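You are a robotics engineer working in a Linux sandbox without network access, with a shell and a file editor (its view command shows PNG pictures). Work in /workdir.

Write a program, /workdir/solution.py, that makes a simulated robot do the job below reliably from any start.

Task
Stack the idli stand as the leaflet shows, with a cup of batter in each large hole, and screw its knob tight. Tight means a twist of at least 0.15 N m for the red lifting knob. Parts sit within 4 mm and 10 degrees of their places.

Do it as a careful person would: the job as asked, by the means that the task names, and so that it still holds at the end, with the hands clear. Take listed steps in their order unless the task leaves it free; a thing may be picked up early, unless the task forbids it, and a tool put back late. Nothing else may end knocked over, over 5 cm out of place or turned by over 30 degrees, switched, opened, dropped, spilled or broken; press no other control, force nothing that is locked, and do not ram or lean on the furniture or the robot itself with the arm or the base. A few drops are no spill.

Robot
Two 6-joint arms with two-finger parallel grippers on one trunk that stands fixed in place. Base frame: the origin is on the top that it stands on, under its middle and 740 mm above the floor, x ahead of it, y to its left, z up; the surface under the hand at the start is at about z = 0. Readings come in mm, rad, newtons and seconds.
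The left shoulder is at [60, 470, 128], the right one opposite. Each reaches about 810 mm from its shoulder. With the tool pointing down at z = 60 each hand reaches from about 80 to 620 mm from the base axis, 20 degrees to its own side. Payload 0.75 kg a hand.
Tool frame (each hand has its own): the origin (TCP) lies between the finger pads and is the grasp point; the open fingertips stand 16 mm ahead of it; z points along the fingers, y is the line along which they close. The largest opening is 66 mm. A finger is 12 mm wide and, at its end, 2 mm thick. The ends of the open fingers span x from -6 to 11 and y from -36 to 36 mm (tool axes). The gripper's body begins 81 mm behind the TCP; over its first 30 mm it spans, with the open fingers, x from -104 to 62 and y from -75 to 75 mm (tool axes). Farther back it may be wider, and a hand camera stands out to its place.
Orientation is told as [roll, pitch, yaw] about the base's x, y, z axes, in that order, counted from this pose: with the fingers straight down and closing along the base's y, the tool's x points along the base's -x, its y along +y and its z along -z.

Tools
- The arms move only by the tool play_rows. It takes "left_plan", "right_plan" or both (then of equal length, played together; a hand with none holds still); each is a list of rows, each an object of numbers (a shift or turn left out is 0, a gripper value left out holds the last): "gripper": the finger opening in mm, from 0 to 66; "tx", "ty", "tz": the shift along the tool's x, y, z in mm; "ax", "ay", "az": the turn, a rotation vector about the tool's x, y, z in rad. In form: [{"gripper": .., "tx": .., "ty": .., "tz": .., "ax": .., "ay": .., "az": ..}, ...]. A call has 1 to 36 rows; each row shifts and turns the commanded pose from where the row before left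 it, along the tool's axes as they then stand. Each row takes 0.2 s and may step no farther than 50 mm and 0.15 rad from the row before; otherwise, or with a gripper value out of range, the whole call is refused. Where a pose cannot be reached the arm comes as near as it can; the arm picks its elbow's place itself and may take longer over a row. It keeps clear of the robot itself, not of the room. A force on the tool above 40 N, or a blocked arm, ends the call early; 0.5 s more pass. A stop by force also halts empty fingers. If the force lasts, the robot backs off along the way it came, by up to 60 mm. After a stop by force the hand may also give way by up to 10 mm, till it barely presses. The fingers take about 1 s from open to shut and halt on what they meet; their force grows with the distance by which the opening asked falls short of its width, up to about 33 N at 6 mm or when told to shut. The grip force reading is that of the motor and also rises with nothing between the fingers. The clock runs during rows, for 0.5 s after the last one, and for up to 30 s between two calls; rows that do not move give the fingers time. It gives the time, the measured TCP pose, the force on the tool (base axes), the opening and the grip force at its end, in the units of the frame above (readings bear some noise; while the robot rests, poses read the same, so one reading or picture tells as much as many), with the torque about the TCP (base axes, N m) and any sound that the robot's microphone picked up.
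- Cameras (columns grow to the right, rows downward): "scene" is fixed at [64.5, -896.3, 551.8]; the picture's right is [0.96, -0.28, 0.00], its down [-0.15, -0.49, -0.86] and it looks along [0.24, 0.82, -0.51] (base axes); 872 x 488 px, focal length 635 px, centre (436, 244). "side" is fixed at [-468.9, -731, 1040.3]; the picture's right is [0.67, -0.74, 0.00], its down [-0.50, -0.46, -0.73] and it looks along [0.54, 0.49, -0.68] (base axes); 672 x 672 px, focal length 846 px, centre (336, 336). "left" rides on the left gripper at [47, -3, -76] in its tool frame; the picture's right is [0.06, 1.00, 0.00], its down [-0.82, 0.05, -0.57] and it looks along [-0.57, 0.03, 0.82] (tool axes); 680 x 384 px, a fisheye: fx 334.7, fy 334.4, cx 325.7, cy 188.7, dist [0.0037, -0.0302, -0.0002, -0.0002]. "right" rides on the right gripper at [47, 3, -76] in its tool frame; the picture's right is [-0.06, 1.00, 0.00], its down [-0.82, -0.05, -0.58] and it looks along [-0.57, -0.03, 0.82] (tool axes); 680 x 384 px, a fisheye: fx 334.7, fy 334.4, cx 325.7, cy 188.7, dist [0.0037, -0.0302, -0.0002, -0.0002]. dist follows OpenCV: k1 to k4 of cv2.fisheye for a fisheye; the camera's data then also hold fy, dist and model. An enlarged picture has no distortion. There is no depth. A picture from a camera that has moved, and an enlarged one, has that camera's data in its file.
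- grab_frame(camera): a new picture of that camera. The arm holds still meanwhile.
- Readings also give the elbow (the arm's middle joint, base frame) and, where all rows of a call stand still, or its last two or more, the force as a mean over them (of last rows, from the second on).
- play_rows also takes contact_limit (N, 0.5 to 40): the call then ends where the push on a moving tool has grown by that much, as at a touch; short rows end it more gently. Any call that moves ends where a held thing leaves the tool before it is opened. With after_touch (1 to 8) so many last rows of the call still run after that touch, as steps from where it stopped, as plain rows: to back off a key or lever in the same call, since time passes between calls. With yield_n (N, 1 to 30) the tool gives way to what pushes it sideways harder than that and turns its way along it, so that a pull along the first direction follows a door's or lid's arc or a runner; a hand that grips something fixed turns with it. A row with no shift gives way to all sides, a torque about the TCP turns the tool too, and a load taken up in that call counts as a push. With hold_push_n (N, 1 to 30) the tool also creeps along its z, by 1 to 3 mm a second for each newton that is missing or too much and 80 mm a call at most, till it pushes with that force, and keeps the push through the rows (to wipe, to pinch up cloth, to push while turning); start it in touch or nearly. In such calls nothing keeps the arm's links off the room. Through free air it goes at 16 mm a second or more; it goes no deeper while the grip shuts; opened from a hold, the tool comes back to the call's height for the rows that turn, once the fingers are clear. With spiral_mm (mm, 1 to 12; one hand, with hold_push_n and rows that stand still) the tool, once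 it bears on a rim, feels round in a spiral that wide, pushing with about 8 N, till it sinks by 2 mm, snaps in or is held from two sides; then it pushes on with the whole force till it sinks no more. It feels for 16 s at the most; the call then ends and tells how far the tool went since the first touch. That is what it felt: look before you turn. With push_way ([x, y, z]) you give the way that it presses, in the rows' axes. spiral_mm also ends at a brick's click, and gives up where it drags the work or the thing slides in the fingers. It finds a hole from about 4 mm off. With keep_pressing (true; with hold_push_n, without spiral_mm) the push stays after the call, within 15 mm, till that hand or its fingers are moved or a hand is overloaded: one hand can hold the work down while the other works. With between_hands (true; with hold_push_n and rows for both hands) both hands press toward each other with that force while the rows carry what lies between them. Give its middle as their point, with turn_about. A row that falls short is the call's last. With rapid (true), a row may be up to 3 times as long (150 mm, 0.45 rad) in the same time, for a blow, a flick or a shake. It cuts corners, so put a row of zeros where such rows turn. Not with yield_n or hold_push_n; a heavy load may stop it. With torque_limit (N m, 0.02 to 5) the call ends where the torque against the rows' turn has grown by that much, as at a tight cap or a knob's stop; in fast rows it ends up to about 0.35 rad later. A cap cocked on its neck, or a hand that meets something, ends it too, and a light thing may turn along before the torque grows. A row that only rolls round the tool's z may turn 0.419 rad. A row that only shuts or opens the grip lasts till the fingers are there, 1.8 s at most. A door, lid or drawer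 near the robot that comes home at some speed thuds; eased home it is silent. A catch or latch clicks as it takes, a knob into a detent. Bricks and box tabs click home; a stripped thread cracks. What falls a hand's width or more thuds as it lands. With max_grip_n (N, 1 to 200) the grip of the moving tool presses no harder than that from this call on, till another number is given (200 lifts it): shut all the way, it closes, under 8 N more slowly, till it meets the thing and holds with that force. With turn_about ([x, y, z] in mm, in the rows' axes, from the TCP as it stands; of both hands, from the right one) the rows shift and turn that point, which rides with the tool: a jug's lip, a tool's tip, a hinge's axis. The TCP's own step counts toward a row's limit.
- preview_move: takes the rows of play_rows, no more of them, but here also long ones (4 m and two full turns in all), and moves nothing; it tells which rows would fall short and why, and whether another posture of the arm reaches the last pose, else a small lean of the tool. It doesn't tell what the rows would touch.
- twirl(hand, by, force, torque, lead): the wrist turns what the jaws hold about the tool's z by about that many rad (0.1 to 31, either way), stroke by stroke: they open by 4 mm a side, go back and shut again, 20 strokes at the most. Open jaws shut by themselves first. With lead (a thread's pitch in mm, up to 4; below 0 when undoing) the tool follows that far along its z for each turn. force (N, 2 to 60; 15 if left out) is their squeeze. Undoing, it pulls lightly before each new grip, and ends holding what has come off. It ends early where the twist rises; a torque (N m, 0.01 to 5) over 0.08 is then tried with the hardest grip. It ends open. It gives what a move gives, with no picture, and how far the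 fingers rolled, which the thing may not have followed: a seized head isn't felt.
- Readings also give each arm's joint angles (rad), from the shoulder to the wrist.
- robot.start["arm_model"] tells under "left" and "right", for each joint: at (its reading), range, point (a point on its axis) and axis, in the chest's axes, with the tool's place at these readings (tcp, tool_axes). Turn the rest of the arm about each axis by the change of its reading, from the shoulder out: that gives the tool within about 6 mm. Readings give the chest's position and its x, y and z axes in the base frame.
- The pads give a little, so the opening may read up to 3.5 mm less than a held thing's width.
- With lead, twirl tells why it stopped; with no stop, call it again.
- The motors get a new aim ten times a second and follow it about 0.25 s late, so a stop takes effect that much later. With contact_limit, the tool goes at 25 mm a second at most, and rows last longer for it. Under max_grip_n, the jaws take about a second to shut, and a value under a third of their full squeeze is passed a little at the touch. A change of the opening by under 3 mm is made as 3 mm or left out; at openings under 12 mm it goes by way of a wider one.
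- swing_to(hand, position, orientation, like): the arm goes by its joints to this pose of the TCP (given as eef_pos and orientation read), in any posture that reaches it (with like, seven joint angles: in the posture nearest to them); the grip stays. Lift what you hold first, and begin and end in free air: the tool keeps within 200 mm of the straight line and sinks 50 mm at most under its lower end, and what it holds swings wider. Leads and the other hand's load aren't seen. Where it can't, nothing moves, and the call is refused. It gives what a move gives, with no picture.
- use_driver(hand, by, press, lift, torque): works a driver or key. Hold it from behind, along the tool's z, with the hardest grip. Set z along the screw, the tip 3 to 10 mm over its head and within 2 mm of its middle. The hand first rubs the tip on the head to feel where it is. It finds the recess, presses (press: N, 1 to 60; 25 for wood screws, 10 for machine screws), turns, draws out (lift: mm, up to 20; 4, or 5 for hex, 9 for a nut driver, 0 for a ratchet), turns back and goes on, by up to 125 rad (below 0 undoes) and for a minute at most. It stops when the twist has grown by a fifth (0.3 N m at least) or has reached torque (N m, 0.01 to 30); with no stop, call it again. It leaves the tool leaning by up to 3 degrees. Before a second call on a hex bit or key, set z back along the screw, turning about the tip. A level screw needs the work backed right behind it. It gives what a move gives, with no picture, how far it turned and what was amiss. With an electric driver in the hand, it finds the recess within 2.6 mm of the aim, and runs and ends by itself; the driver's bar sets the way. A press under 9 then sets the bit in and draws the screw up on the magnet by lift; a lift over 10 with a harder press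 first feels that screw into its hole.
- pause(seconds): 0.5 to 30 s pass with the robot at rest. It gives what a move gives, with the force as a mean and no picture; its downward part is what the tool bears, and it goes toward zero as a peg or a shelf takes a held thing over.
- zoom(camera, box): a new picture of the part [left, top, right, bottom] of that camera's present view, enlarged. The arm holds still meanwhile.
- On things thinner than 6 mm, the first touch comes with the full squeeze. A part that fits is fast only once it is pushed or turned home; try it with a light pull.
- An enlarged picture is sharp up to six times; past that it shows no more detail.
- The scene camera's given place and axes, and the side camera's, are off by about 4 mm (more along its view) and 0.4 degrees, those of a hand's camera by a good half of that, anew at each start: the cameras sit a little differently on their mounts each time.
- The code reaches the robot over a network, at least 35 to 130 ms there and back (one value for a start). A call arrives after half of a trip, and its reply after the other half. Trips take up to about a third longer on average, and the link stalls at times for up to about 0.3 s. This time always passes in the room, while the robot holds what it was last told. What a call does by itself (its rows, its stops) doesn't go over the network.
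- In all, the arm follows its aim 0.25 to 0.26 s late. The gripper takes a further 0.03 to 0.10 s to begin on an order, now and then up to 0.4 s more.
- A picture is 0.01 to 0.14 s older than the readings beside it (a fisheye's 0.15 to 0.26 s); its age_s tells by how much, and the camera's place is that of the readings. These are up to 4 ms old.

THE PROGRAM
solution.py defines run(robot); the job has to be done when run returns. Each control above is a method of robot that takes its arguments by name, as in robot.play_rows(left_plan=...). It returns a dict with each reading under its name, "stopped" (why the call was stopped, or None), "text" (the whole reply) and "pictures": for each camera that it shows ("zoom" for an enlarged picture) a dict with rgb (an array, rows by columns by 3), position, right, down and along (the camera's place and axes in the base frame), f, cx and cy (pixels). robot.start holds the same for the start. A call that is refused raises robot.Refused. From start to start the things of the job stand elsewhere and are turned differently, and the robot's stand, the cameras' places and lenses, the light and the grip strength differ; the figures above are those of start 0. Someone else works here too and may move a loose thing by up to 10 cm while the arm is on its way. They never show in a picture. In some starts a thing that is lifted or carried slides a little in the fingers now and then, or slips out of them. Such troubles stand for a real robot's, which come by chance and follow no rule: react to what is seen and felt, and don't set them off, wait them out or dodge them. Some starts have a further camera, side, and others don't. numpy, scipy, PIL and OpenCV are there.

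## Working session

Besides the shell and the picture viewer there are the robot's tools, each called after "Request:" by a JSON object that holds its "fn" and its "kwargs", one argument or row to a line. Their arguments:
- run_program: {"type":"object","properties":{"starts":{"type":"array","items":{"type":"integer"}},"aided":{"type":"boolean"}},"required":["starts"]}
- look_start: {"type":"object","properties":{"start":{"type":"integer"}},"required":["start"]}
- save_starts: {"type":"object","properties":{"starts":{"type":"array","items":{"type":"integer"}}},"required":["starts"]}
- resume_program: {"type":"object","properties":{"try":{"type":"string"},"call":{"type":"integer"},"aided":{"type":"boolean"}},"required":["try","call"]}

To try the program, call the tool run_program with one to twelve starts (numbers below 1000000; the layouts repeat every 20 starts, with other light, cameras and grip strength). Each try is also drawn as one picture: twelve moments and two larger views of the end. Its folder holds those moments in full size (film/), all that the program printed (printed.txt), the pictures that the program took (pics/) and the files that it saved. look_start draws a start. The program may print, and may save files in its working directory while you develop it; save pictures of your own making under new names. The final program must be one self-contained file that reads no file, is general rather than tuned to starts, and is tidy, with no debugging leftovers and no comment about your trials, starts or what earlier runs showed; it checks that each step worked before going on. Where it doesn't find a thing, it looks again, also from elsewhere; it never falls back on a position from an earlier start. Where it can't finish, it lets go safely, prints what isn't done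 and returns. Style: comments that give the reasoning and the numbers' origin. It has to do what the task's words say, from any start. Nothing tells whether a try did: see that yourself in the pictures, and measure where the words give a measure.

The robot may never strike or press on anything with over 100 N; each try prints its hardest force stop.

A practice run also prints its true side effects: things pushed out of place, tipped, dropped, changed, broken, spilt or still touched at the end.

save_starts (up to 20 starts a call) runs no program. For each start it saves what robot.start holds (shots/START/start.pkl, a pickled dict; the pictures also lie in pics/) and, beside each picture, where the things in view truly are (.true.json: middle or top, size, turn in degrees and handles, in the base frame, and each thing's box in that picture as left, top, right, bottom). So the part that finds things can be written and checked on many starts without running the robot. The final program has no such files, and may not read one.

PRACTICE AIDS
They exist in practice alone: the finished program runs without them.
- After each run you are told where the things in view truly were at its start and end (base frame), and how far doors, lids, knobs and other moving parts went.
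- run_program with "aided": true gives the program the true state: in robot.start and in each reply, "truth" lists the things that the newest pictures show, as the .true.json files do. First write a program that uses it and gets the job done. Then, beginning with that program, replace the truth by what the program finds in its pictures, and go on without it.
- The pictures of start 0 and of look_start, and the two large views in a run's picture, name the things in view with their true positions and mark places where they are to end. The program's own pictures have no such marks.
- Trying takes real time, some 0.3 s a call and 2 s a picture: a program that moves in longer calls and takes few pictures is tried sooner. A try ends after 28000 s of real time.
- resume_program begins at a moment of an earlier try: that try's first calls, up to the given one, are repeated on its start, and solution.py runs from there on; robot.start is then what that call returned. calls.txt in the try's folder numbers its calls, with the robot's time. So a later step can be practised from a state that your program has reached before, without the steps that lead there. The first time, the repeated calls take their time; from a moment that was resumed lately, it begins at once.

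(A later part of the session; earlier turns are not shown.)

```bash
cd /workdir && cat dev/core.py
```

```text
"""Stack the idli stand: cups, spacers and plates in the leaflet's order, then washer and knob.

The arms' readings are off by degrees while the post leaves half a millimetre of play, so the
program first calibrates both arms from hand-camera pictures of the parts, and then looks again
from close by before every grip and every fit. Lengths are in mm, angles in rad.
"""
import collections
import functools
import itertools

import cv2
import numpy as np
from scipy.sparse.csgraph import dijkstra
from scipy.spatial import ConvexHull
from scipy.spatial.transform import Rotation

UP = np.array([0.0, 0.0, 1.0])
DEG = np.pi / 180


class Setback(Exception):
    """Something did not go as planned, but the step can be tried again; the message says what."""


class Stuck(Exception):
    """The job cannot be finished; the message says why."""


# ---------------------------------------------------------------- geometry

def rotation(vector):
    return cv2.Rodrigues(np.asarray(vector, float))[0]


def rotation_vector(matrix):
    return Rotation.from_matrix(matrix).as_rotvec()


def pose(point=(0, 0, 0), axes=np.eye(3)):
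    result = np.eye(4)
    result[:3, :3], result[:3, 3] = axes, point
    return result


def level_pose(point, yaw=0.0):
    return pose(point, rotation(UP * yaw))


def inverse(frame):
    return pose(-frame[:3, 3] @ frame[:3, :3], frame[:3, :3].T)


def carry(frame, points):
    """Points given in a frame, expressed in that frame's parent."""
    return np.asarray(points, float) @ frame[:3, :3].T + frame[:3, 3]


def shifted(frame, shift):
    return pose(frame[:3, 3] + shift, frame[:3, :3])


def difference(goal, frame):
    """The shift and the rotation vector (parent's axes) that lead from frame to goal."""
    return np.r_[goal[:3, 3] - frame[:3, 3], rotation_vector(goal[:3, :3] @ frame[:3, :3].T)]


def nudged(frame, step):
    return pose(frame[:3, 3] + step[:3], rotation(step[3:]) @ frame[:3, :3])


def yaw_of(frame):
    return np.arctan2(frame[1, 0], frame[0, 0])


def tilt_of(frame):
    return np.arccos(np.clip(frame[2, 2], -1, 1))


def wrap(angle, period=2 * np.pi):
    return (angle + period / 2) % period - period / 2


def unit(vectors):
    return vectors / (np.linalg.norm(vectors, axis=-1, keepdims=True) + 1e-12)


FINGERS_DOWN = np.diag([-1.0, 1.0, -1.0])
WRIST = np.array([0.0, 0.0, -200.0])  # where the three wrist axes meet, in the tool frame


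def heading(tool):
    """The yaw of a tool, told by its closing line, which stays level whatever the lean."""
    return np.arctan2(-tool[0, 1], tool[1, 1])


def tool_axes(yaw, lean):
    """Fingers down with a level closing line. A negative lean brings the camera over the tips."""
    return rotation(UP * yaw) @ rotation([0, -lean, 0]) @ FINGERS_DOWN


def ring(radius, z, count, centre=(0, 0)):
    """Points on a level circle, each with its direction along the circle (six columns)."""
    angle = (np.arange(count) + 0.3) * 2 * np.pi / count
    cos, sin = np.cos(angle), np.sin(angle)
    return np.c_[centre[0] + radius * cos, centre[1] + radius * sin, z + 0 * cos, -sin, cos, 0 * cos]


def line(start, end, count):
    start, end = np.asarray(start, float), np.asarray(end, float)
    along = (np.arange(count)[:, None] + 0.5) / count
    return np.c_[start + along * (end - start), np.tile(unit(end - start), (count, 1))]


class Solid:
    """A convex body, to tell what it hides from a camera and how near it comes to things."""

    def __init__(self, corners, planes=None):
        self.corners = np.asarray(corners, float)
        self.planes = planes
        if planes is None:
            self.planes = np.unique(ConvexHull(self.corners).equations.round(5), axis=0)

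    @staticmethod
    def box(xs, ys, zs):
        return Solid([(x, y, z) for x in xs for y in ys for z in zs])

    @staticmethod
    def drum(radius, bottom, top):
        # A thin post needs corners all along it, or a hand could pass between its ends unnoticed.
        levels = np.linspace(bottom, top, 2 + int((top - bottom) / (2 * radius)))
        return Solid(np.vstack([ring(radius * 1.02, z, 16)[:, :3] for z in levels]))

    def at(self, frame):
        normals = self.planes[:, :3] @ frame[:3, :3].T
        return Solid(carry(frame, self.corners), np.c_[normals, self.planes[:, 3] - normals @ frame[:3, 3]])

    def distance(self, points):
        """A lower bound of each point's distance; negative inside."""
        return (points @ self.planes[:, :3].T + self.planes[:, 3]).max(1)

    def hides(self, eye, points, margin):
        outside = self.planes[:, :3] @ eye + self.planes[:, 3] - margin
        rate = (points - eye) @ self.planes[:, :3].T
        meet = -outside / np.where(np.abs(rate) < 1e-9, 1e-9, rate)
        enter = np.where(rate < 0, meet, 0).max(1)
        leave = np.where(rate >= 0, meet, 1).min(1)
        return np.maximum(enter, 0) < np.minimum(leave, 1)


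# The hand in its tool frame: the robot's data sheet, and pictures of it for the tapers.
FINGER = np.array([(x, y, 16) for x in (-4, 9) for y in (0, 2)]
                  + [(x, y, -32) for x in (-25, 27) for y in (0, 18)]
                  + [(x, y, -81) for x in (-25, 27) for y in (0, 20)], float)
HAND_BODY = [Solid.box((-32, 32), (-76, 76), (-120, -81)),     # rail
             Solid.box((30, 62), (-14, 14), (-92, -68)),       # camera
             Solid.box((-104, -30), (-23, 23), (-135, -92)),   # bracket
             Solid.box((-35, 35), (-35, 35), (-230, -120))]    # wrist
FINGER_SOLIDS = [Solid(FINGER), Solid(FINGER * [1, -1, 1])]
WIDE_OPEN = 66.0
FINGERTIPS = (0, 0, 16)
STILL = {'tx': 0.0}  # a row that does not move


def fingers(gap):
    return [solid.at(pose([0, side * gap / 2, 0])) for solid, side in zip(FINGER_SOLIDS, (1, -1))]


# ---------------------------------------------------------------- pictures

def edge_field(image):
    """Each pixel's edge as a vector of length up to 1. Its angle is doubled, so that it does not
    matter which side of the edge is the brighter one."""
    dx, dy = (cv2.Sobel(image, cv2.CV_32F, *order) / 8 for order in ((1, 0), (0, 1)))
    xx, yy, xy = (dx * dx).sum(2), (dy * dy).sum(2), (dx * dy).sum(2)
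    return np.dstack([xx - yy, 2 * xy]) / (xx + yy + 30)[..., None]


def edge_code(along):
    """What edge_field holds on sharp edges that run along these directions."""
    doubled = 2 * np.arctan2(along[:, 0], -along[:, 1])
    return np.c_[np.cos(doubled), np.sin(doubled)]


class Picture:
    """A hand camera's picture, with the joint angles at which it was taken."""

    def __init__(self, data, arm, scale=1.0):
        # A picture's own pose data are not used: they lie a millimetre off the hand's readings.
        self.arm, self.gap, self.angles = arm, arm.gap, arm.angles
        self.focal = np.array([data['f'], data.get('fy', data['f'])])
        self.fisheye = data['dist'] if data.get('model') == 'fisheye' else None
        # Whole pictures count from a pixel's corner, enlarged ones from its middle.
        self.centre = np.array([data['cx'], data['cy']], float) - 0.5 * (self.fisheye is not None)
        self.rgb = data['rgb']
        if scale < 1:
            self.rgb = cv2.resize(self.rgb, None, fx=scale, fy=scale, interpolation=cv2.INTER_AREA)
            self.focal, self.centre = self.focal * scale, (self.centre + 0.5) * scale - 0.5
        self.size = np.array(self.rgb.shape[1::-1])
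        # The square root evens out the contrast of edges in dark and in bright parts.
        self.image = cv2.GaussianBlur(np.sqrt(self.rgb.astype(np.float32) * 255), (0, 0), 0.9)

    @property
    def tool(self):
        return self.arm.true_tool(self.angles)

    @property
    def camera(self):
        return self.tool @ self.arm.true_mount()

    def project(self, points):
        """Pixels of points that are given in the camera's frame."""
        if self.fisheye is None:
            return points[..., :2] / np.maximum(points[..., 2:], 1e-3) * self.focal + self.centre
        off_axis = np.hypot(points[..., 0], points[..., 1]) + 1e-9
        angle = np.arctan2(off_axis, points[..., 2])
        bent = angle * np.polyval([*self.fisheye[::-1], 1], np.minimum(angle, 1.3) ** 2)
        return points[..., :2] * (bent / off_axis)[..., None] * self.focal + self.centre

    def shows(self, points, solids=(), margin=2.0):
        """Which points (camera frame) are in the picture, and behind neither a finger nor a solid."""
        pixels = self.project(points)
        seen = (points[:, 2] > 0.5 * np.linalg.norm(points, axis=1))  # the fisheye is black past 60 degrees
        seen &= ((pixels > 3) & (pixels < self.size - 4)).all(1)
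        to_camera = inverse(self.arm.true_mount())
        for finger in fingers(self.gap):
            seen[seen] = ~finger.at(to_camera).hides(np.zeros(3), points[seen], margin)
        if solids:
            to_camera = inverse(self.camera)
            for solid in solids:
                seen[seen] = ~solid.at(to_camera).hides(np.zeros(3), points[seen], 0.0)
        return seen

    def sample(self, pixels, image=None):
        pixels = pixels.astype(np.float32)
        return cv2.remap(self.image if image is None else image, pixels[..., 0], pixels[..., 1],
                         cv2.INTER_LINEAR, borderMode=cv2.BORDER_REPLICATE)

    def colours(self, points, solids=()):
        """The colours at points (base frame), and which of the points the picture shows."""
        points = carry(inverse(self.camera), points)
        return self.sample(self.project(points)[None], self.rgb)[0].astype(float), self.shows(points, solids)

    def edge_offsets(self, pixels, normals, reach):
        """How far along each normal the likeliest edge lies, and its contrast."""
        step = max(0.5, reach / 16)
        offsets = np.arange(-reach - 2 * step, reach + 2.01 * step, step)
        profile = self.sample(pixels[:, None] + offsets[None, :, None] * normals[:, None])
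        slope = np.linalg.norm(profile[:, 2:] - profile[:, :-2], axis=-1) / np.sqrt(2 * step)
        offsets, inner = offsets[1:-1], slope[:, 1:-1]
        peaks = (inner >= slope[:, :-2]) & (inner > slope[:, 2:])
        merit = peaks * np.minimum(inner, 25) * np.exp(-(offsets[1:-1] / reach) ** 2)
        row, best = np.arange(len(pixels)), merit.argmax(1) + 1
        before, peak, after = (slope[row, best + k] for k in (-1, 0, 1))
        fraction = np.clip(0.5 * (before - after) / np.minimum(before - 2 * peak + after, -1e-6), -1, 1)
        return offsets[best] + fraction * step, peak * (merit.max(1) > 0)

    def fit(self, outline, guess, spread, reach, solids=()):
        """Move an outline from its guessed pose (base frame) onto the picture's edges.

        outline(eye) gives points and directions in the thing's frame; spread is how far the guess
        may be off (shift and turn, base axes); reach is how far edges are sought at first, in mm.
        """
        camera = self.camera
        start = frame = inverse(camera) @ guess
        to_camera = np.kron(np.eye(2), camera[:3, :3].T)
        prior = to_camera @ np.diag(1 / np.square(spread, dtype=float)) @ to_camera.T
        widest = max(3.0, reach * self.focal[0] / np.linalg.norm(frame[:3, 3]))
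        for width in [*np.geomspace(widest, 2.5, 6), 2.0]:
            model = outline(inverse(frame)[:3, 3])
            total = len(model)
            model = model[self.shows(carry(frame, model[:, :3]), solids)]
            if len(model) < 12:
                return None
            points = carry(frame, model[:, :3])
            pixels = self.project(points)
            along = unit(self.project(points + 0.05 * model[:, 3:] @ frame[:3, :3].T) - pixels)
            normals = np.c_[-along[:, 1], along[:, 0]]
            offsets, contrast = self.edge_offsets(pixels, normals, width)
            targets = pixels + offsets[:, None] * normals
            slopes = np.stack([((self.project(points + 0.01 * axis) - pixels) * normals).sum(1) / 0.01
                               for axis in np.eye(3)], 1)
            jacobian = np.c_[slopes, np.cross(points - frame[:3, 3], slopes)]
            for _ in range(4):
                miss = ((targets - self.project(carry(frame, model[:, :3]))) * normals).sum(1)
                # Grain gives slopes of up to about 3; wrong edges are damped by their distance.
                weight = np.clip((contrast - 2) / 8, 0, 1) / (1 + (miss / (0.35 * width)) ** 2) ** 2
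                information = jacobian.T @ (jacobian * weight[:, None])
                pull = jacobian.T @ (miss * weight) + prior @ difference(start, frame)
                frame = nudged(frame, np.linalg.solve(information + prior, pull))
        hits = np.count_nonzero((np.abs(miss) < 1.2) & (contrast > 3))
        return Sighting(self, frame, information, hits / len(model), hits / total)

    def seek(self, outline, guess, within, turns=(0.0,), solids=()):
        """Try all level shifts of up to within mm, and turns, and return the pose that lies best on edges.

        This goes before a fit where many edges run side by side, so that the nearest is often wrong.
        """
        to_camera, field = inverse(self.camera), edge_field(self.image)
        grain = np.linalg.norm(carry(to_camera, guess[:3, 3])) / self.focal[0]  # one pixel
        steps = np.arange(-within, within + grain, grain)
        shifts = np.array([(x, y, 0) for x in steps for y in steps])
        best, merit = guess, 0
        for turn in turns:
            frame = to_camera @ guess @ level_pose((0, 0, 0), turn)
            model = outline(inverse(frame)[:3, 3])
            model = model[self.shows(carry(frame, model[:, :3]), solids)]
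            if len(model) < 12:
                continue
            points = carry(frame, model[:, :3])
            along = self.project(points + 0.05 * model[:, 3:] @ frame[:3, :3].T) - self.project(points)
            pixels = self.project(points + (shifts @ to_camera[:3, :3].T)[:, None])
            merits = (self.sample(pixels, field) * edge_code(along)).sum(2).mean(1)
            if merits.max() > merit:
                best, merit = shifted(guess, shifts[merits.argmax()]) @ level_pose((0, 0, 0), turn), merits.max()
        return best

    def from_above(self, z, centre, half, grain):
        """The plane at height z as seen from straight above: colours, what is valid, and places."""
        steps = np.arange(-half, half + grain, grain)
        places = np.stack([*np.meshgrid(centre[0] + steps, centre[1] + steps), np.full((len(steps),) * 2, z)], -1)
        points = carry(inverse(self.camera), places)
        sparse = points[::3, ::3]
        valid = self.shows(sparse.reshape(-1, 3)).reshape(sparse.shape[:2]).repeat(3, 0).repeat(3, 1)
        return self.sample(self.project(points)), valid[:len(steps), :len(steps)], places

    def matches(self, outline, z, centre, half, grain, yaws=(0.0,), least=0.25):
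        """Level poses at which edges run as the outline's do, the best first."""
        size = np.abs(outline[:, :2]).max() + 2 * grain
< truncated lines 329-442 >
...errors[18:22] * torques, 0], base, errors[22:])

    def true_tool(self, angles):
        return self.true_chain(angles)[0]

    def true_mount(self):
        return self.mount @ pose(self.errors[12:15], rotation(self.errors[15:18]))

    @property
    def tool(self):
        return self.true_tool(self.angles)

    def sensitivity(self, angles, torques, seen):
        """The base-frame pose of something seen by the camera, and how each error moves it."""
        tool, axes, pivots, links = self.true_chain(angles, torques)
        camera = tool @ self.true_mount()
        frame = camera @ seen

        def turns(about, through):
            return np.c_[np.cross(about, frame[:3, 3] - through), about]

        def shifts(along):
            return np.c_[along, np.zeros((3, 3))]

        joints, camera_axes = turns(axes, pivots), camera[:3, :3].T
        return frame, camera, np.vstack([joints, shifts(np.eye(3)), turns(np.eye(3), self.shoulder),
                                         shifts(camera_axes), turns(camera_axes, camera[:3, 3]),
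                                         joints[1:5] * torques[:, None], shifts(links)]).T

    def angles_for(self, goal, angles, chain=None):
        """Newton's method from the given angles; by the readings' geometry unless a chain is given."""
        scale = np.r_[1, 1, 1, 200, 200, 200]
        for _ in range(25):
            tool, axes, pivots, _ = (chain or self.chain)(angles)
            miss = difference(goal, tool) * scale
            if np.abs(miss).max() < 0.01:
                break
            jacobian = np.c_[np.cross(axes, tool[:3, 3] - pivots), axes].T * scale[:, None]
            step = np.linalg.solve(jacobian.T @ jacobian + 4 * np.eye(6), jacobian.T @ miss)
            angles = angles + step / max(1, np.abs(step).max() / 0.5)
            angles[2] = max(angles[2], self.limits[2, 0])
        return angles

    def strain(self, tool):
        """How far the wrist is from the shoulder, and how far the hand is turned from straight out."""
        wrist = carry(tool, WRIST) - self.shoulder
        return np.linalg.norm(wrist), abs(wrap(heading(tool) - np.arctan2(wrist[1], wrist[0])))

    def is_easy(self, tool):
        """A quick test of reach, with room for corrections: the arm is 606 mm long, the hand turns 175 degrees."""
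        stretch, twist = self.strain(tool)
        return 150 < stretch < 595 and twist < 165 * DEG

    def reach(self, goal, angles=None):
        """The angles that put the true tool at goal, or None if a joint would come near its end."""
        wrist = carry(goal, WRIST) - self.shoulder
        if np.linalg.norm(wrist) > 603:
            return None
        if angles is None:
            side = self.axes[0, 2]
            angles = np.array([side * np.arctan2(wrist[1], wrist[0]), 0, 1.5, 0, 1.4, 0])
            angles[5] = wrap(angles[0] - side * heading(goal))
            angles = self.angles_for(goal, angles)
            angles[5] = wrap(angles[5])
        torques = self.gravity_torques(angles)
        angles = self.angles_for(goal, angles, lambda trial: self.true_chain(trial, torques))
        inside = (angles > self.limits[:, 0] + 0.06).all() and (angles < self.limits[:, 1] - 0.06).all()
        there = np.abs(difference(goal, self.true_chain(angles, torques)[0])).max() < 0.05
        return angles if inside and there else None

    def lag(self, angles, push):
        """How far the command is ahead of joints at these angles."""
        load = np.r_[0, self.gravity_torques(angles), 0]
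        return push * (self.PLAY + self.PLAY_PER_LOAD * np.abs(load)) - self.SAG * load + self.bias

    def call(self, control, **arguments):
        try:
            self.read(control(**arguments))
        except self.robot.Refused as refusal:
            self.aim = None
            raise Setback(f'a move of the {self.name} hand was refused: {refusal}')
        for name in self.reply:
            if 'out of reach' in name:  # the command has stayed where the arm got to
                self.aim = None
                raise Setback(name)

    def anchor(self):
        """Rows count from the commanded pose, which no reading tells: set it, without moving the arm."""
        self.push, self.bias = np.zeros(6), np.zeros(6)
        aim = self.angles + self.lag(self.angles, 0)
        command = self.chain(aim)[0]
        orientation = Rotation.from_matrix(command[:3, :3] @ FINGERS_DOWN).as_euler('xyz')
        self.call(self.robot.swing_to, hand=self.name, position=command[:3, 3].tolist(),
                  orientation=orientation.tolist(), like=np.insert(self.angles, 2, 0).tolist())
        self.aim = aim

    def play(self, rows, **options):
        """Play rows; tells why the robot stopped early, if it did. The command is then no longer known."""
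        self.call(self.robot.play_rows, **{self.name + '_plan': rows}, **options)
        if self.reply['stopped']:
            self.aim = None
        return self.reply['stopped']

    def follow(self, path, touching=False):
        """Play a list of joint angles, the command leading each joint by what it will lag.

        What a move through free air ends short is added to later commands, though not in full:
        the joints stick and jump by chance, too.
        """
        if self.aim is None:
            self.anchor()
        aim, push, before, rows = self.aim, self.push, self.angles, []
        for angles in path:
            # Undoing the play of shoulder or elbow is too coarse a step for errors of a few mrad.
            push = np.clip(push + (angles - before) / [0.0005, 0.002, 0.002, 0.001, 0.001, 0.001], -1, 1)
            command, aim, before = self.chain(aim)[0], angles + self.lag(angles, push), angles
            step = difference(inverse(command) @ self.chain(aim)[0], np.eye(4))
            rows.append(dict(zip(('tx', 'ty', 'tz', 'ax', 'ay', 'az'), step.tolist())))
        stopped = self.play(rows + [STILL] * 2)
        if stopped:
            raise Setback(stopped)
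        self.aim, self.push = aim, push
        if not touching:
            self.bias = self.bias + 0.7 * np.clip(path[-1] - self.angles, -0.02, 0.02)

    def roll(self, angle, step, **options):
        """Turn the last joint alone, by about step a row; tells whether it got all the way."""
        if self.aim is None:
            self.anchor()
        count = int(np.ceil(abs(angle) / step))
        if self.play([{'az': angle / count}] * count + [STILL] * 2, **options):
            return False
        self.aim = self.aim + np.r_[np.zeros(5), angle]
        return True

    def way(self, start, goal):
        """The poses between two poses, by share of the way.

        The wrist goes round the shoulder and the hand never turns through the gap in its range,
        so the whole way is in reach if its ends are. The turn about the vertical is kept apart
        from the change of lean, which leaves a held thing level.
        """
        def polar(tool):
            x, y, _ = carry(tool, WRIST) - self.shoulder
            bearing = np.arctan2(y, x)
            return np.array([np.hypot(x, y), bearing, tool[2, 3], bearing + wrap(heading(tool) - bearing)])

        first, change = polar(start), polar(goal) - polar(start)
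        rest = rotation_vector(start[:3, :3].T @ rotation(-UP * change[3]) @ goal[:3, :3])

        def at(share):
            radius, bearing, z, _ = first + share * change
            axes = rotation(UP * change[3] * share) @ start[:3, :3] @ rotation(rest * share)
            x, y, _ = self.shoulder + radius * np.array([np.cos(bearing), np.sin(bearing), 0]) - axes @ WRIST
            return pose([x, y, z], axes)
        return at

    def line_to(self, goal, pace=30.0, touching=False):
        """Move the true tool to goal, at most pace mm a row, easing in and out."""
        if self.reach(goal) is None:
            raise Setback(f'the {self.name} hand cannot reach {goal[:3, 3].round()}')
        at = self.way(self.tool, goal)
        steps = np.array([difference(at(share + 0.1), at(share)) for share in np.arange(10) / 10])
        # A row may turn 0.15 rad, of which the joints' play can take up a fifth.
        rows = 10 * max(np.linalg.norm(steps[:, :3], axis=1).max() / pace, np.linalg.norm(steps[:, 3:], axis=1).max() / 0.11)
        count = max(int(np.ceil(rows)), 1)
        # A long soft end keeps the joints from swinging past.
        ramp = np.ones(min(count, 3) + 1)
        speeds = np.convolve(np.convolve(np.ones(count), ramp), ramp[1:])
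        shares = np.cumsum(speeds) / speeds.sum()
        for part in np.array_split(shares, len(shares) // 34 + 1):
            angles, path = self.angles, []
            for share in part:
                angles = self.angles_for(at(share), angles, self.true_chain)
                path.append(angles)
            self.follow(path, touching or part[-1] < shares[-1])

    def miss(self, goal, point=FINGERTIPS):
        """How far a point of the tool frame is from where goal would put it."""
        return carry(self.tool, point) - carry(goal, point)

    def land(self, goal, point=FINGERTIPS, within=1.5, tries=3):
        """Come down to goal through free air, till a point of the tool frame is within so many mm of its place.

        From rest the joints do not take small steps, they jump by 1 to 3 mm. So a miss is mended
        by rising a little and coming down again, with all joints in motion.
        """
        self.line_to(goal, 8)
        for _ in range(tries - 1):
            miss = self.miss(goal, point)
            if np.hypot(*miss[:2]) < within and abs(miss[2]) < 2:
                break
            self.follow([self.angles_for(shifted(goal, UP * z), self.angles, self.true_chain)
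                         for z in (4, 7, 7, 5, 3, 1.2, 0)])

    def grip(self, gap, force=200):
        """Open or shut the fingers, and let them come to rest."""
        for rows in ([{'gripper': float(gap)}, STILL], [STILL] * 2):
            if self.play(rows, max_grip_n=force):
                raise Setback(self.reply['stopped'])

    def look(self):
        return Picture(self.robot.grab_frame(camera=self.name)['pictures'][self.name], self)

    def look_closely(self, point, across):
        """An enlarged picture of about so many mm round a point (base frame), at 6 pixels to the mm."""
        whole = self.whole_picture
        point = carry(inverse(self.tool @ self.true_mount()), point)
        half = np.clip(across / 2 * whole.focal[0] / np.linalg.norm(point), 57, 180)  # 57: six times
        middle = np.clip(whole.project(point), half, whole.size - half)
        box = [int(value) for value in np.r_[middle - half, middle + half]]
        data = self.robot.zoom(camera=self.name, box=box)['pictures']['zoom']
        return Picture(data, self, 6 * np.linalg.norm(point) / data['f'])


# ---------------------------------------------------------------- calibration

class Mark:
    """A level thing that stands still, as a landmark: x, y, z and yaw of its frame."""

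    def __init__(self, point, yaw=0.0, height_spread=0.2):
        self.state = np.r_[point, yaw].astype(float)
        self.height, self.height_spread = point[2], height_spread

    @property
    def point(self):
        return self.state[:3].copy()

    @property
    def frame(self):
        return level_pose(self.state[:3], self.state[3])


class Calibration:
    """Finds the arms' errors and the landmarks' places that best explain all sightings."""

    def __init__(self, arms):
        self.arms, self.records, self.slots, self.covariance = arms, [], {}, None

    @staticmethod
    def record(sighting, mark, whole):
        """A plate's whole pose, or only the line of sight to a small round thing, with its weights."""
        frame = sighting.frame
        if whole:
            quarters = round((mark.state[3] - yaw_of(sighting.in_base)) / (np.pi / 2))
            frame = frame @ level_pose((0, 0, 0), quarters * np.pi / 2)
            # Neighbouring edge points err alike, hence the factor; the floor is what the arm model misses.
            spread = (6 * np.linalg.inv(sighting.information + 1e-3 * np.eye(6))
                      + np.diag([0.25 ** 2] * 3 + [0.0015 ** 2] * 3))
            weights = np.linalg.inv(np.linalg.cholesky(spread))
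        else:
            across = np.linalg.svd(frame[None, :3, 3])[2][1:]
            weights = np.c_[across, np.zeros((2, 3))] / (0.3 + 0.002 * np.linalg.norm(frame[:3, 3]))
        return sighting.arm, sighting.angles, sighting.arm.gravity_torques(sighting.angles), frame, weights, mark

    def add(self, sighting, mark, whole=True):
        self.records.append(self.record(sighting, mark, whole))

    def linearised(self, arm, angles, torques, seen, weights, mark):
        frame, camera, effects = arm.sensitivity(angles, torques, seen)
        weights = weights @ np.kron(np.eye(2), camera[:3, :3].T)
        jacobian = weights @ np.c_[effects, -np.eye(6)[:, [0, 1, 2, 5]]]
        return weights @ difference(mark.frame, frame), jacobian, np.r_[self.slots[arm], self.slots[mark]]

    def surprise(self, sighting, mark):
        """By how many standard deviations a plate is seen away from where it should be."""
        if mark not in self.slots:
            return 0.0
        miss, jacobian, where = self.linearised(*self.record(sighting, mark, True))
        spread = np.eye(6) + jacobian @ self.covariance[np.ix_(where, where)] @ jacobian.T
        return np.sqrt(miss @ np.linalg.solve(spread, miss) / 6)

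    def solve(self, rounds=2):
        marks = list(dict.fromkeys(record[-1] for record in self.records))
        size = len(Arm.ERROR_SIZES)
        self.slots = {arm: np.arange(size) + size * index for index, arm in enumerate(self.arms)}
        self.slots.update({mark: np.arange(4) + size * len(self.arms) + 4 * index for index, mark in enumerate(marks)})
        stiffness = 1 / np.concatenate([Arm.ERROR_SIZES] * len(self.arms)
                                       + [[300, 300, mark.height_spread, 3] for mark in marks]) ** 2
        for turn in range(rounds):
            normal = np.diag(stiffness)
            pull = stiffness * np.concatenate([-arm.errors for arm in self.arms]
                                              + [[0, 0, mark.height - mark.state[2], 0] for mark in marks])
            for record in self.records:
                miss, jacobian, where = self.linearised(*record)
                # Only the last round discounts outliers: before it everything may be far off.
                trust = 1 / (1 + np.mean(miss ** 2) / 6) if turn == rounds - 1 else 1
                normal[np.ix_(where, where)] += trust * jacobian.T @ jacobian
                pull[where] += trust * jacobian.T @ miss
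            self.covariance = np.linalg.inv(normal)
            step = self.covariance @ pull
            for arm in self.arms:
                arm.errors = arm.errors + step[self.slots[arm]]
            for mark in marks:
                mark.state = mark.state + step[self.slots[mark]]
```

```bash
cd /workdir && sed -n 325,445p dev/core.py
```

```text
    def matches(self, outline, z, centre, half, grain, yaws=(0.0,), least=0.25):
        """Level poses at which edges run as the outline's do, the best first."""
        size = np.abs(outline[:, :2]).max() + 2 * grain
        image, valid, places = self.from_above(z, centre, half + size, grain)
        field = cv2.GaussianBlur(edge_field(image) * valid[..., None], (0, 0), 1.0)
        middle = int(size / grain)
        scores = []
        for yaw in yaws:
            turn = rotation(UP * yaw)
            cells = np.round(outline[:, :3] @ turn.T / grain).astype(int) + middle
            template = np.zeros((2 * middle + 1, 2 * middle + 1, 2), np.float32)
            np.add.at(template, (cells[:, 1], cells[:, 0]), edge_code(outline[:, 3:] @ turn.T))
            scores.append(cv2.matchTemplate(field, template, cv2.TM_CCORR) / len(outline))
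        best, which = np.max(scores, 0), np.argmax(scores, 0)
        peaks = (best >= cv2.dilate(best, np.ones((middle | 1,) * 2, np.uint8))) & (best > least)
        cells = sorted(zip(*np.nonzero(peaks)), key=lambda cell: -best[cell])
        return [level_pose(places[row + middle, column + middle], yaws[which[row, column]])
                for row, column in cells]


def camera_pose(data):
    axes = Rotation.from_matrix(np.array([data['right'], data['down'], data['along']]).T).as_matrix()
    return pose(data['position'], axes)


class Sighting:
    """A thing's pose in a camera's frame. match is the share of the outline in view that lay on
    edges, cover the share of the whole outline."""

    def __init__(self, picture, frame, information, match, cover):
        self.arm, self.angles = picture.arm, picture.angles
        self.frame, self.information, self.match, self.cover = frame, information, match, cover

    @property
    def in_tool(self):
        return self.arm.true_mount() @ self.frame

    @property
    def in_base(self):
        return self.arm.true_tool(self.angles) @ self.in_tool

    def at_height(self, z):
        """Where the line of sight to the thing's origin meets the given height."""
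        eye = (self.arm.true_tool(self.angles) @ self.arm.true_mount())[:3, 3]
        sight = self.in_base[:3, 3] - eye
        return eye + sight * (z - eye[2]) / sight[2]


# ---------------------------------------------------------------- arms

class Arm:
    """One arm: its true geometry (as far as calibrated) and its moves."""

    # Sizes to expect of the errors: six joint zeros, the mount's shift and tilt, the camera's shift
    # and tilt, four joints' give under gravity (rad per N m) and three link lengths.
    ERROR_SIZES = np.r_[0.02, 0.02, 0.02, 0.06, 0.06, 0.06, [6.0] * 3, [0.01] * 3, [2.0] * 3, [0.004] * 3,
                        0.002, 0.003, 0.015, 0.015, [0.7] * 3]
    # A joint hangs below its command under its load, and friction, which grows with the load, keeps it
    # behind. In rad, and rad per N m; fitted to the commands and readings of slow moves.
    SAG = np.array([0, 0.003, 0.003, 0.012, 0.012, 0])
    PLAY = np.array([0.0045, 0.0005, 0.0015, 0.0018, 0.0018, 0.005])
    PLAY_PER_LOAD = np.array([0, 0.0017, 0.002, 0, 0, 0])

    def __init__(self, robot, name):
        self.robot, self.name = robot, name
        model, joints = robot.start['arm_model'][name], [0, 1, 3, 4, 5, 6]  # the third joint is a dummy
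        chest = np.array(robot.start['chest position'])
        self.zero = np.array(model['at'])[joints]
        self.limits = np.array(model['range'])[joints]
        self.pivots = np.array(model['point'])[joints] + chest
        self.axes = unit(np.array(model['axis'])[joints])
        self.home = pose(model['tcp'] + chest, Rotation.from_matrix(np.array(model['tool_axes']).T).as_matrix())
        self.shoulder = self.pivots[1]
        self.errors = np.zeros(len(self.ERROR_SIZES))
        self.aim = None  # the joint angles of the commanded pose, while that is known
        self.push = np.zeros(6)  # how hard each joint leans on its friction, from -1 to 1
        self.bias = np.zeros(6)  # what the joints lately lagged beyond the model
        self.read(robot.start)
        self.mount = inverse(self.read_pose) @ camera_pose(robot.start['pictures'][name])
        self.whole_picture = Picture(robot.start['pictures'][name], self)

    def read(self, reply):
        name = self.name
        self.reply = reply
        axes = Rotation.from_euler('xyz', reply[name + '_orientation']).as_matrix() @ FINGERS_DOWN
        self.read_pose = pose(reply[name + '_eef_pos'], axes)
        # The pose is read ten times finer than the joint angles, so these are worked out from it.
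        self.angles = self.angles_for(self.read_pose, np.array(reply[name + '_joint angles'])[[0, 1, 3, 4, 5, 6]])
        self.gap = reply[name + '_finger_gap']

    def chain(self, angles, frame=np.eye(4), stretch=(0, 0, 0)):
        """The tool's pose, the joints' axes and points on them, and the three long links' directions."""
        axes, pivots, links = [], [], []
        for joint in range(6):
            axis, pivot = self.axes[joint], self.pivots[joint]
            axes.append(frame[:3, :3] @ axis)
            pivots.append(carry(frame, pivot))
            turn = rotation(axis * (angles[joint] - self.zero[joint]))
            frame = frame @ pose(pivot - turn @ pivot, turn)
            if joint in (1, 2, 4):
                links.append(frame[:3, :3] @ unit(self.pivots[joint + 1] - pivot))
                frame = shifted(frame, links[-1] * stretch[len(links) - 1])
        return frame @ self.home, np.array(axes), np.array(pivots), np.array(links)

    def gravity_torques(self, angles):
        """Rough torques (N m) on the four joints that carry weight: masses at elbow, wrist and hand."""
        tool, axes, pivots, _ = self.chain(angles)
        masses = ((2, pivots[2], 0.6), (3, pivots[4], 0.5), (6, carry(tool, [-10, 0, -110]), 0.6))
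        return np.array([sum(-0.00981 * mass * np.cross(point - pivots[joint], UP) @ axes[joint]
                             for beyond, point, mass in masses if beyond > joint) for joint in range(1, 5)])

    def true_chain(self, angles, torques=None):
        errors = self.errors
        torques = self.gravity_torques(angles) if torques is None else torques
        turn = rotation(errors[9:12])
        base = pose(errors[6:9] + self.shoulder - turn @ self.shoulder, turn)
        return self.chain(angles + errors[:6] + np.r_[0, errors[18:22] * torques, 0], base, errors[22:])

    def true_tool(self, angles):
        return self.true_chain(angles)[0]
```

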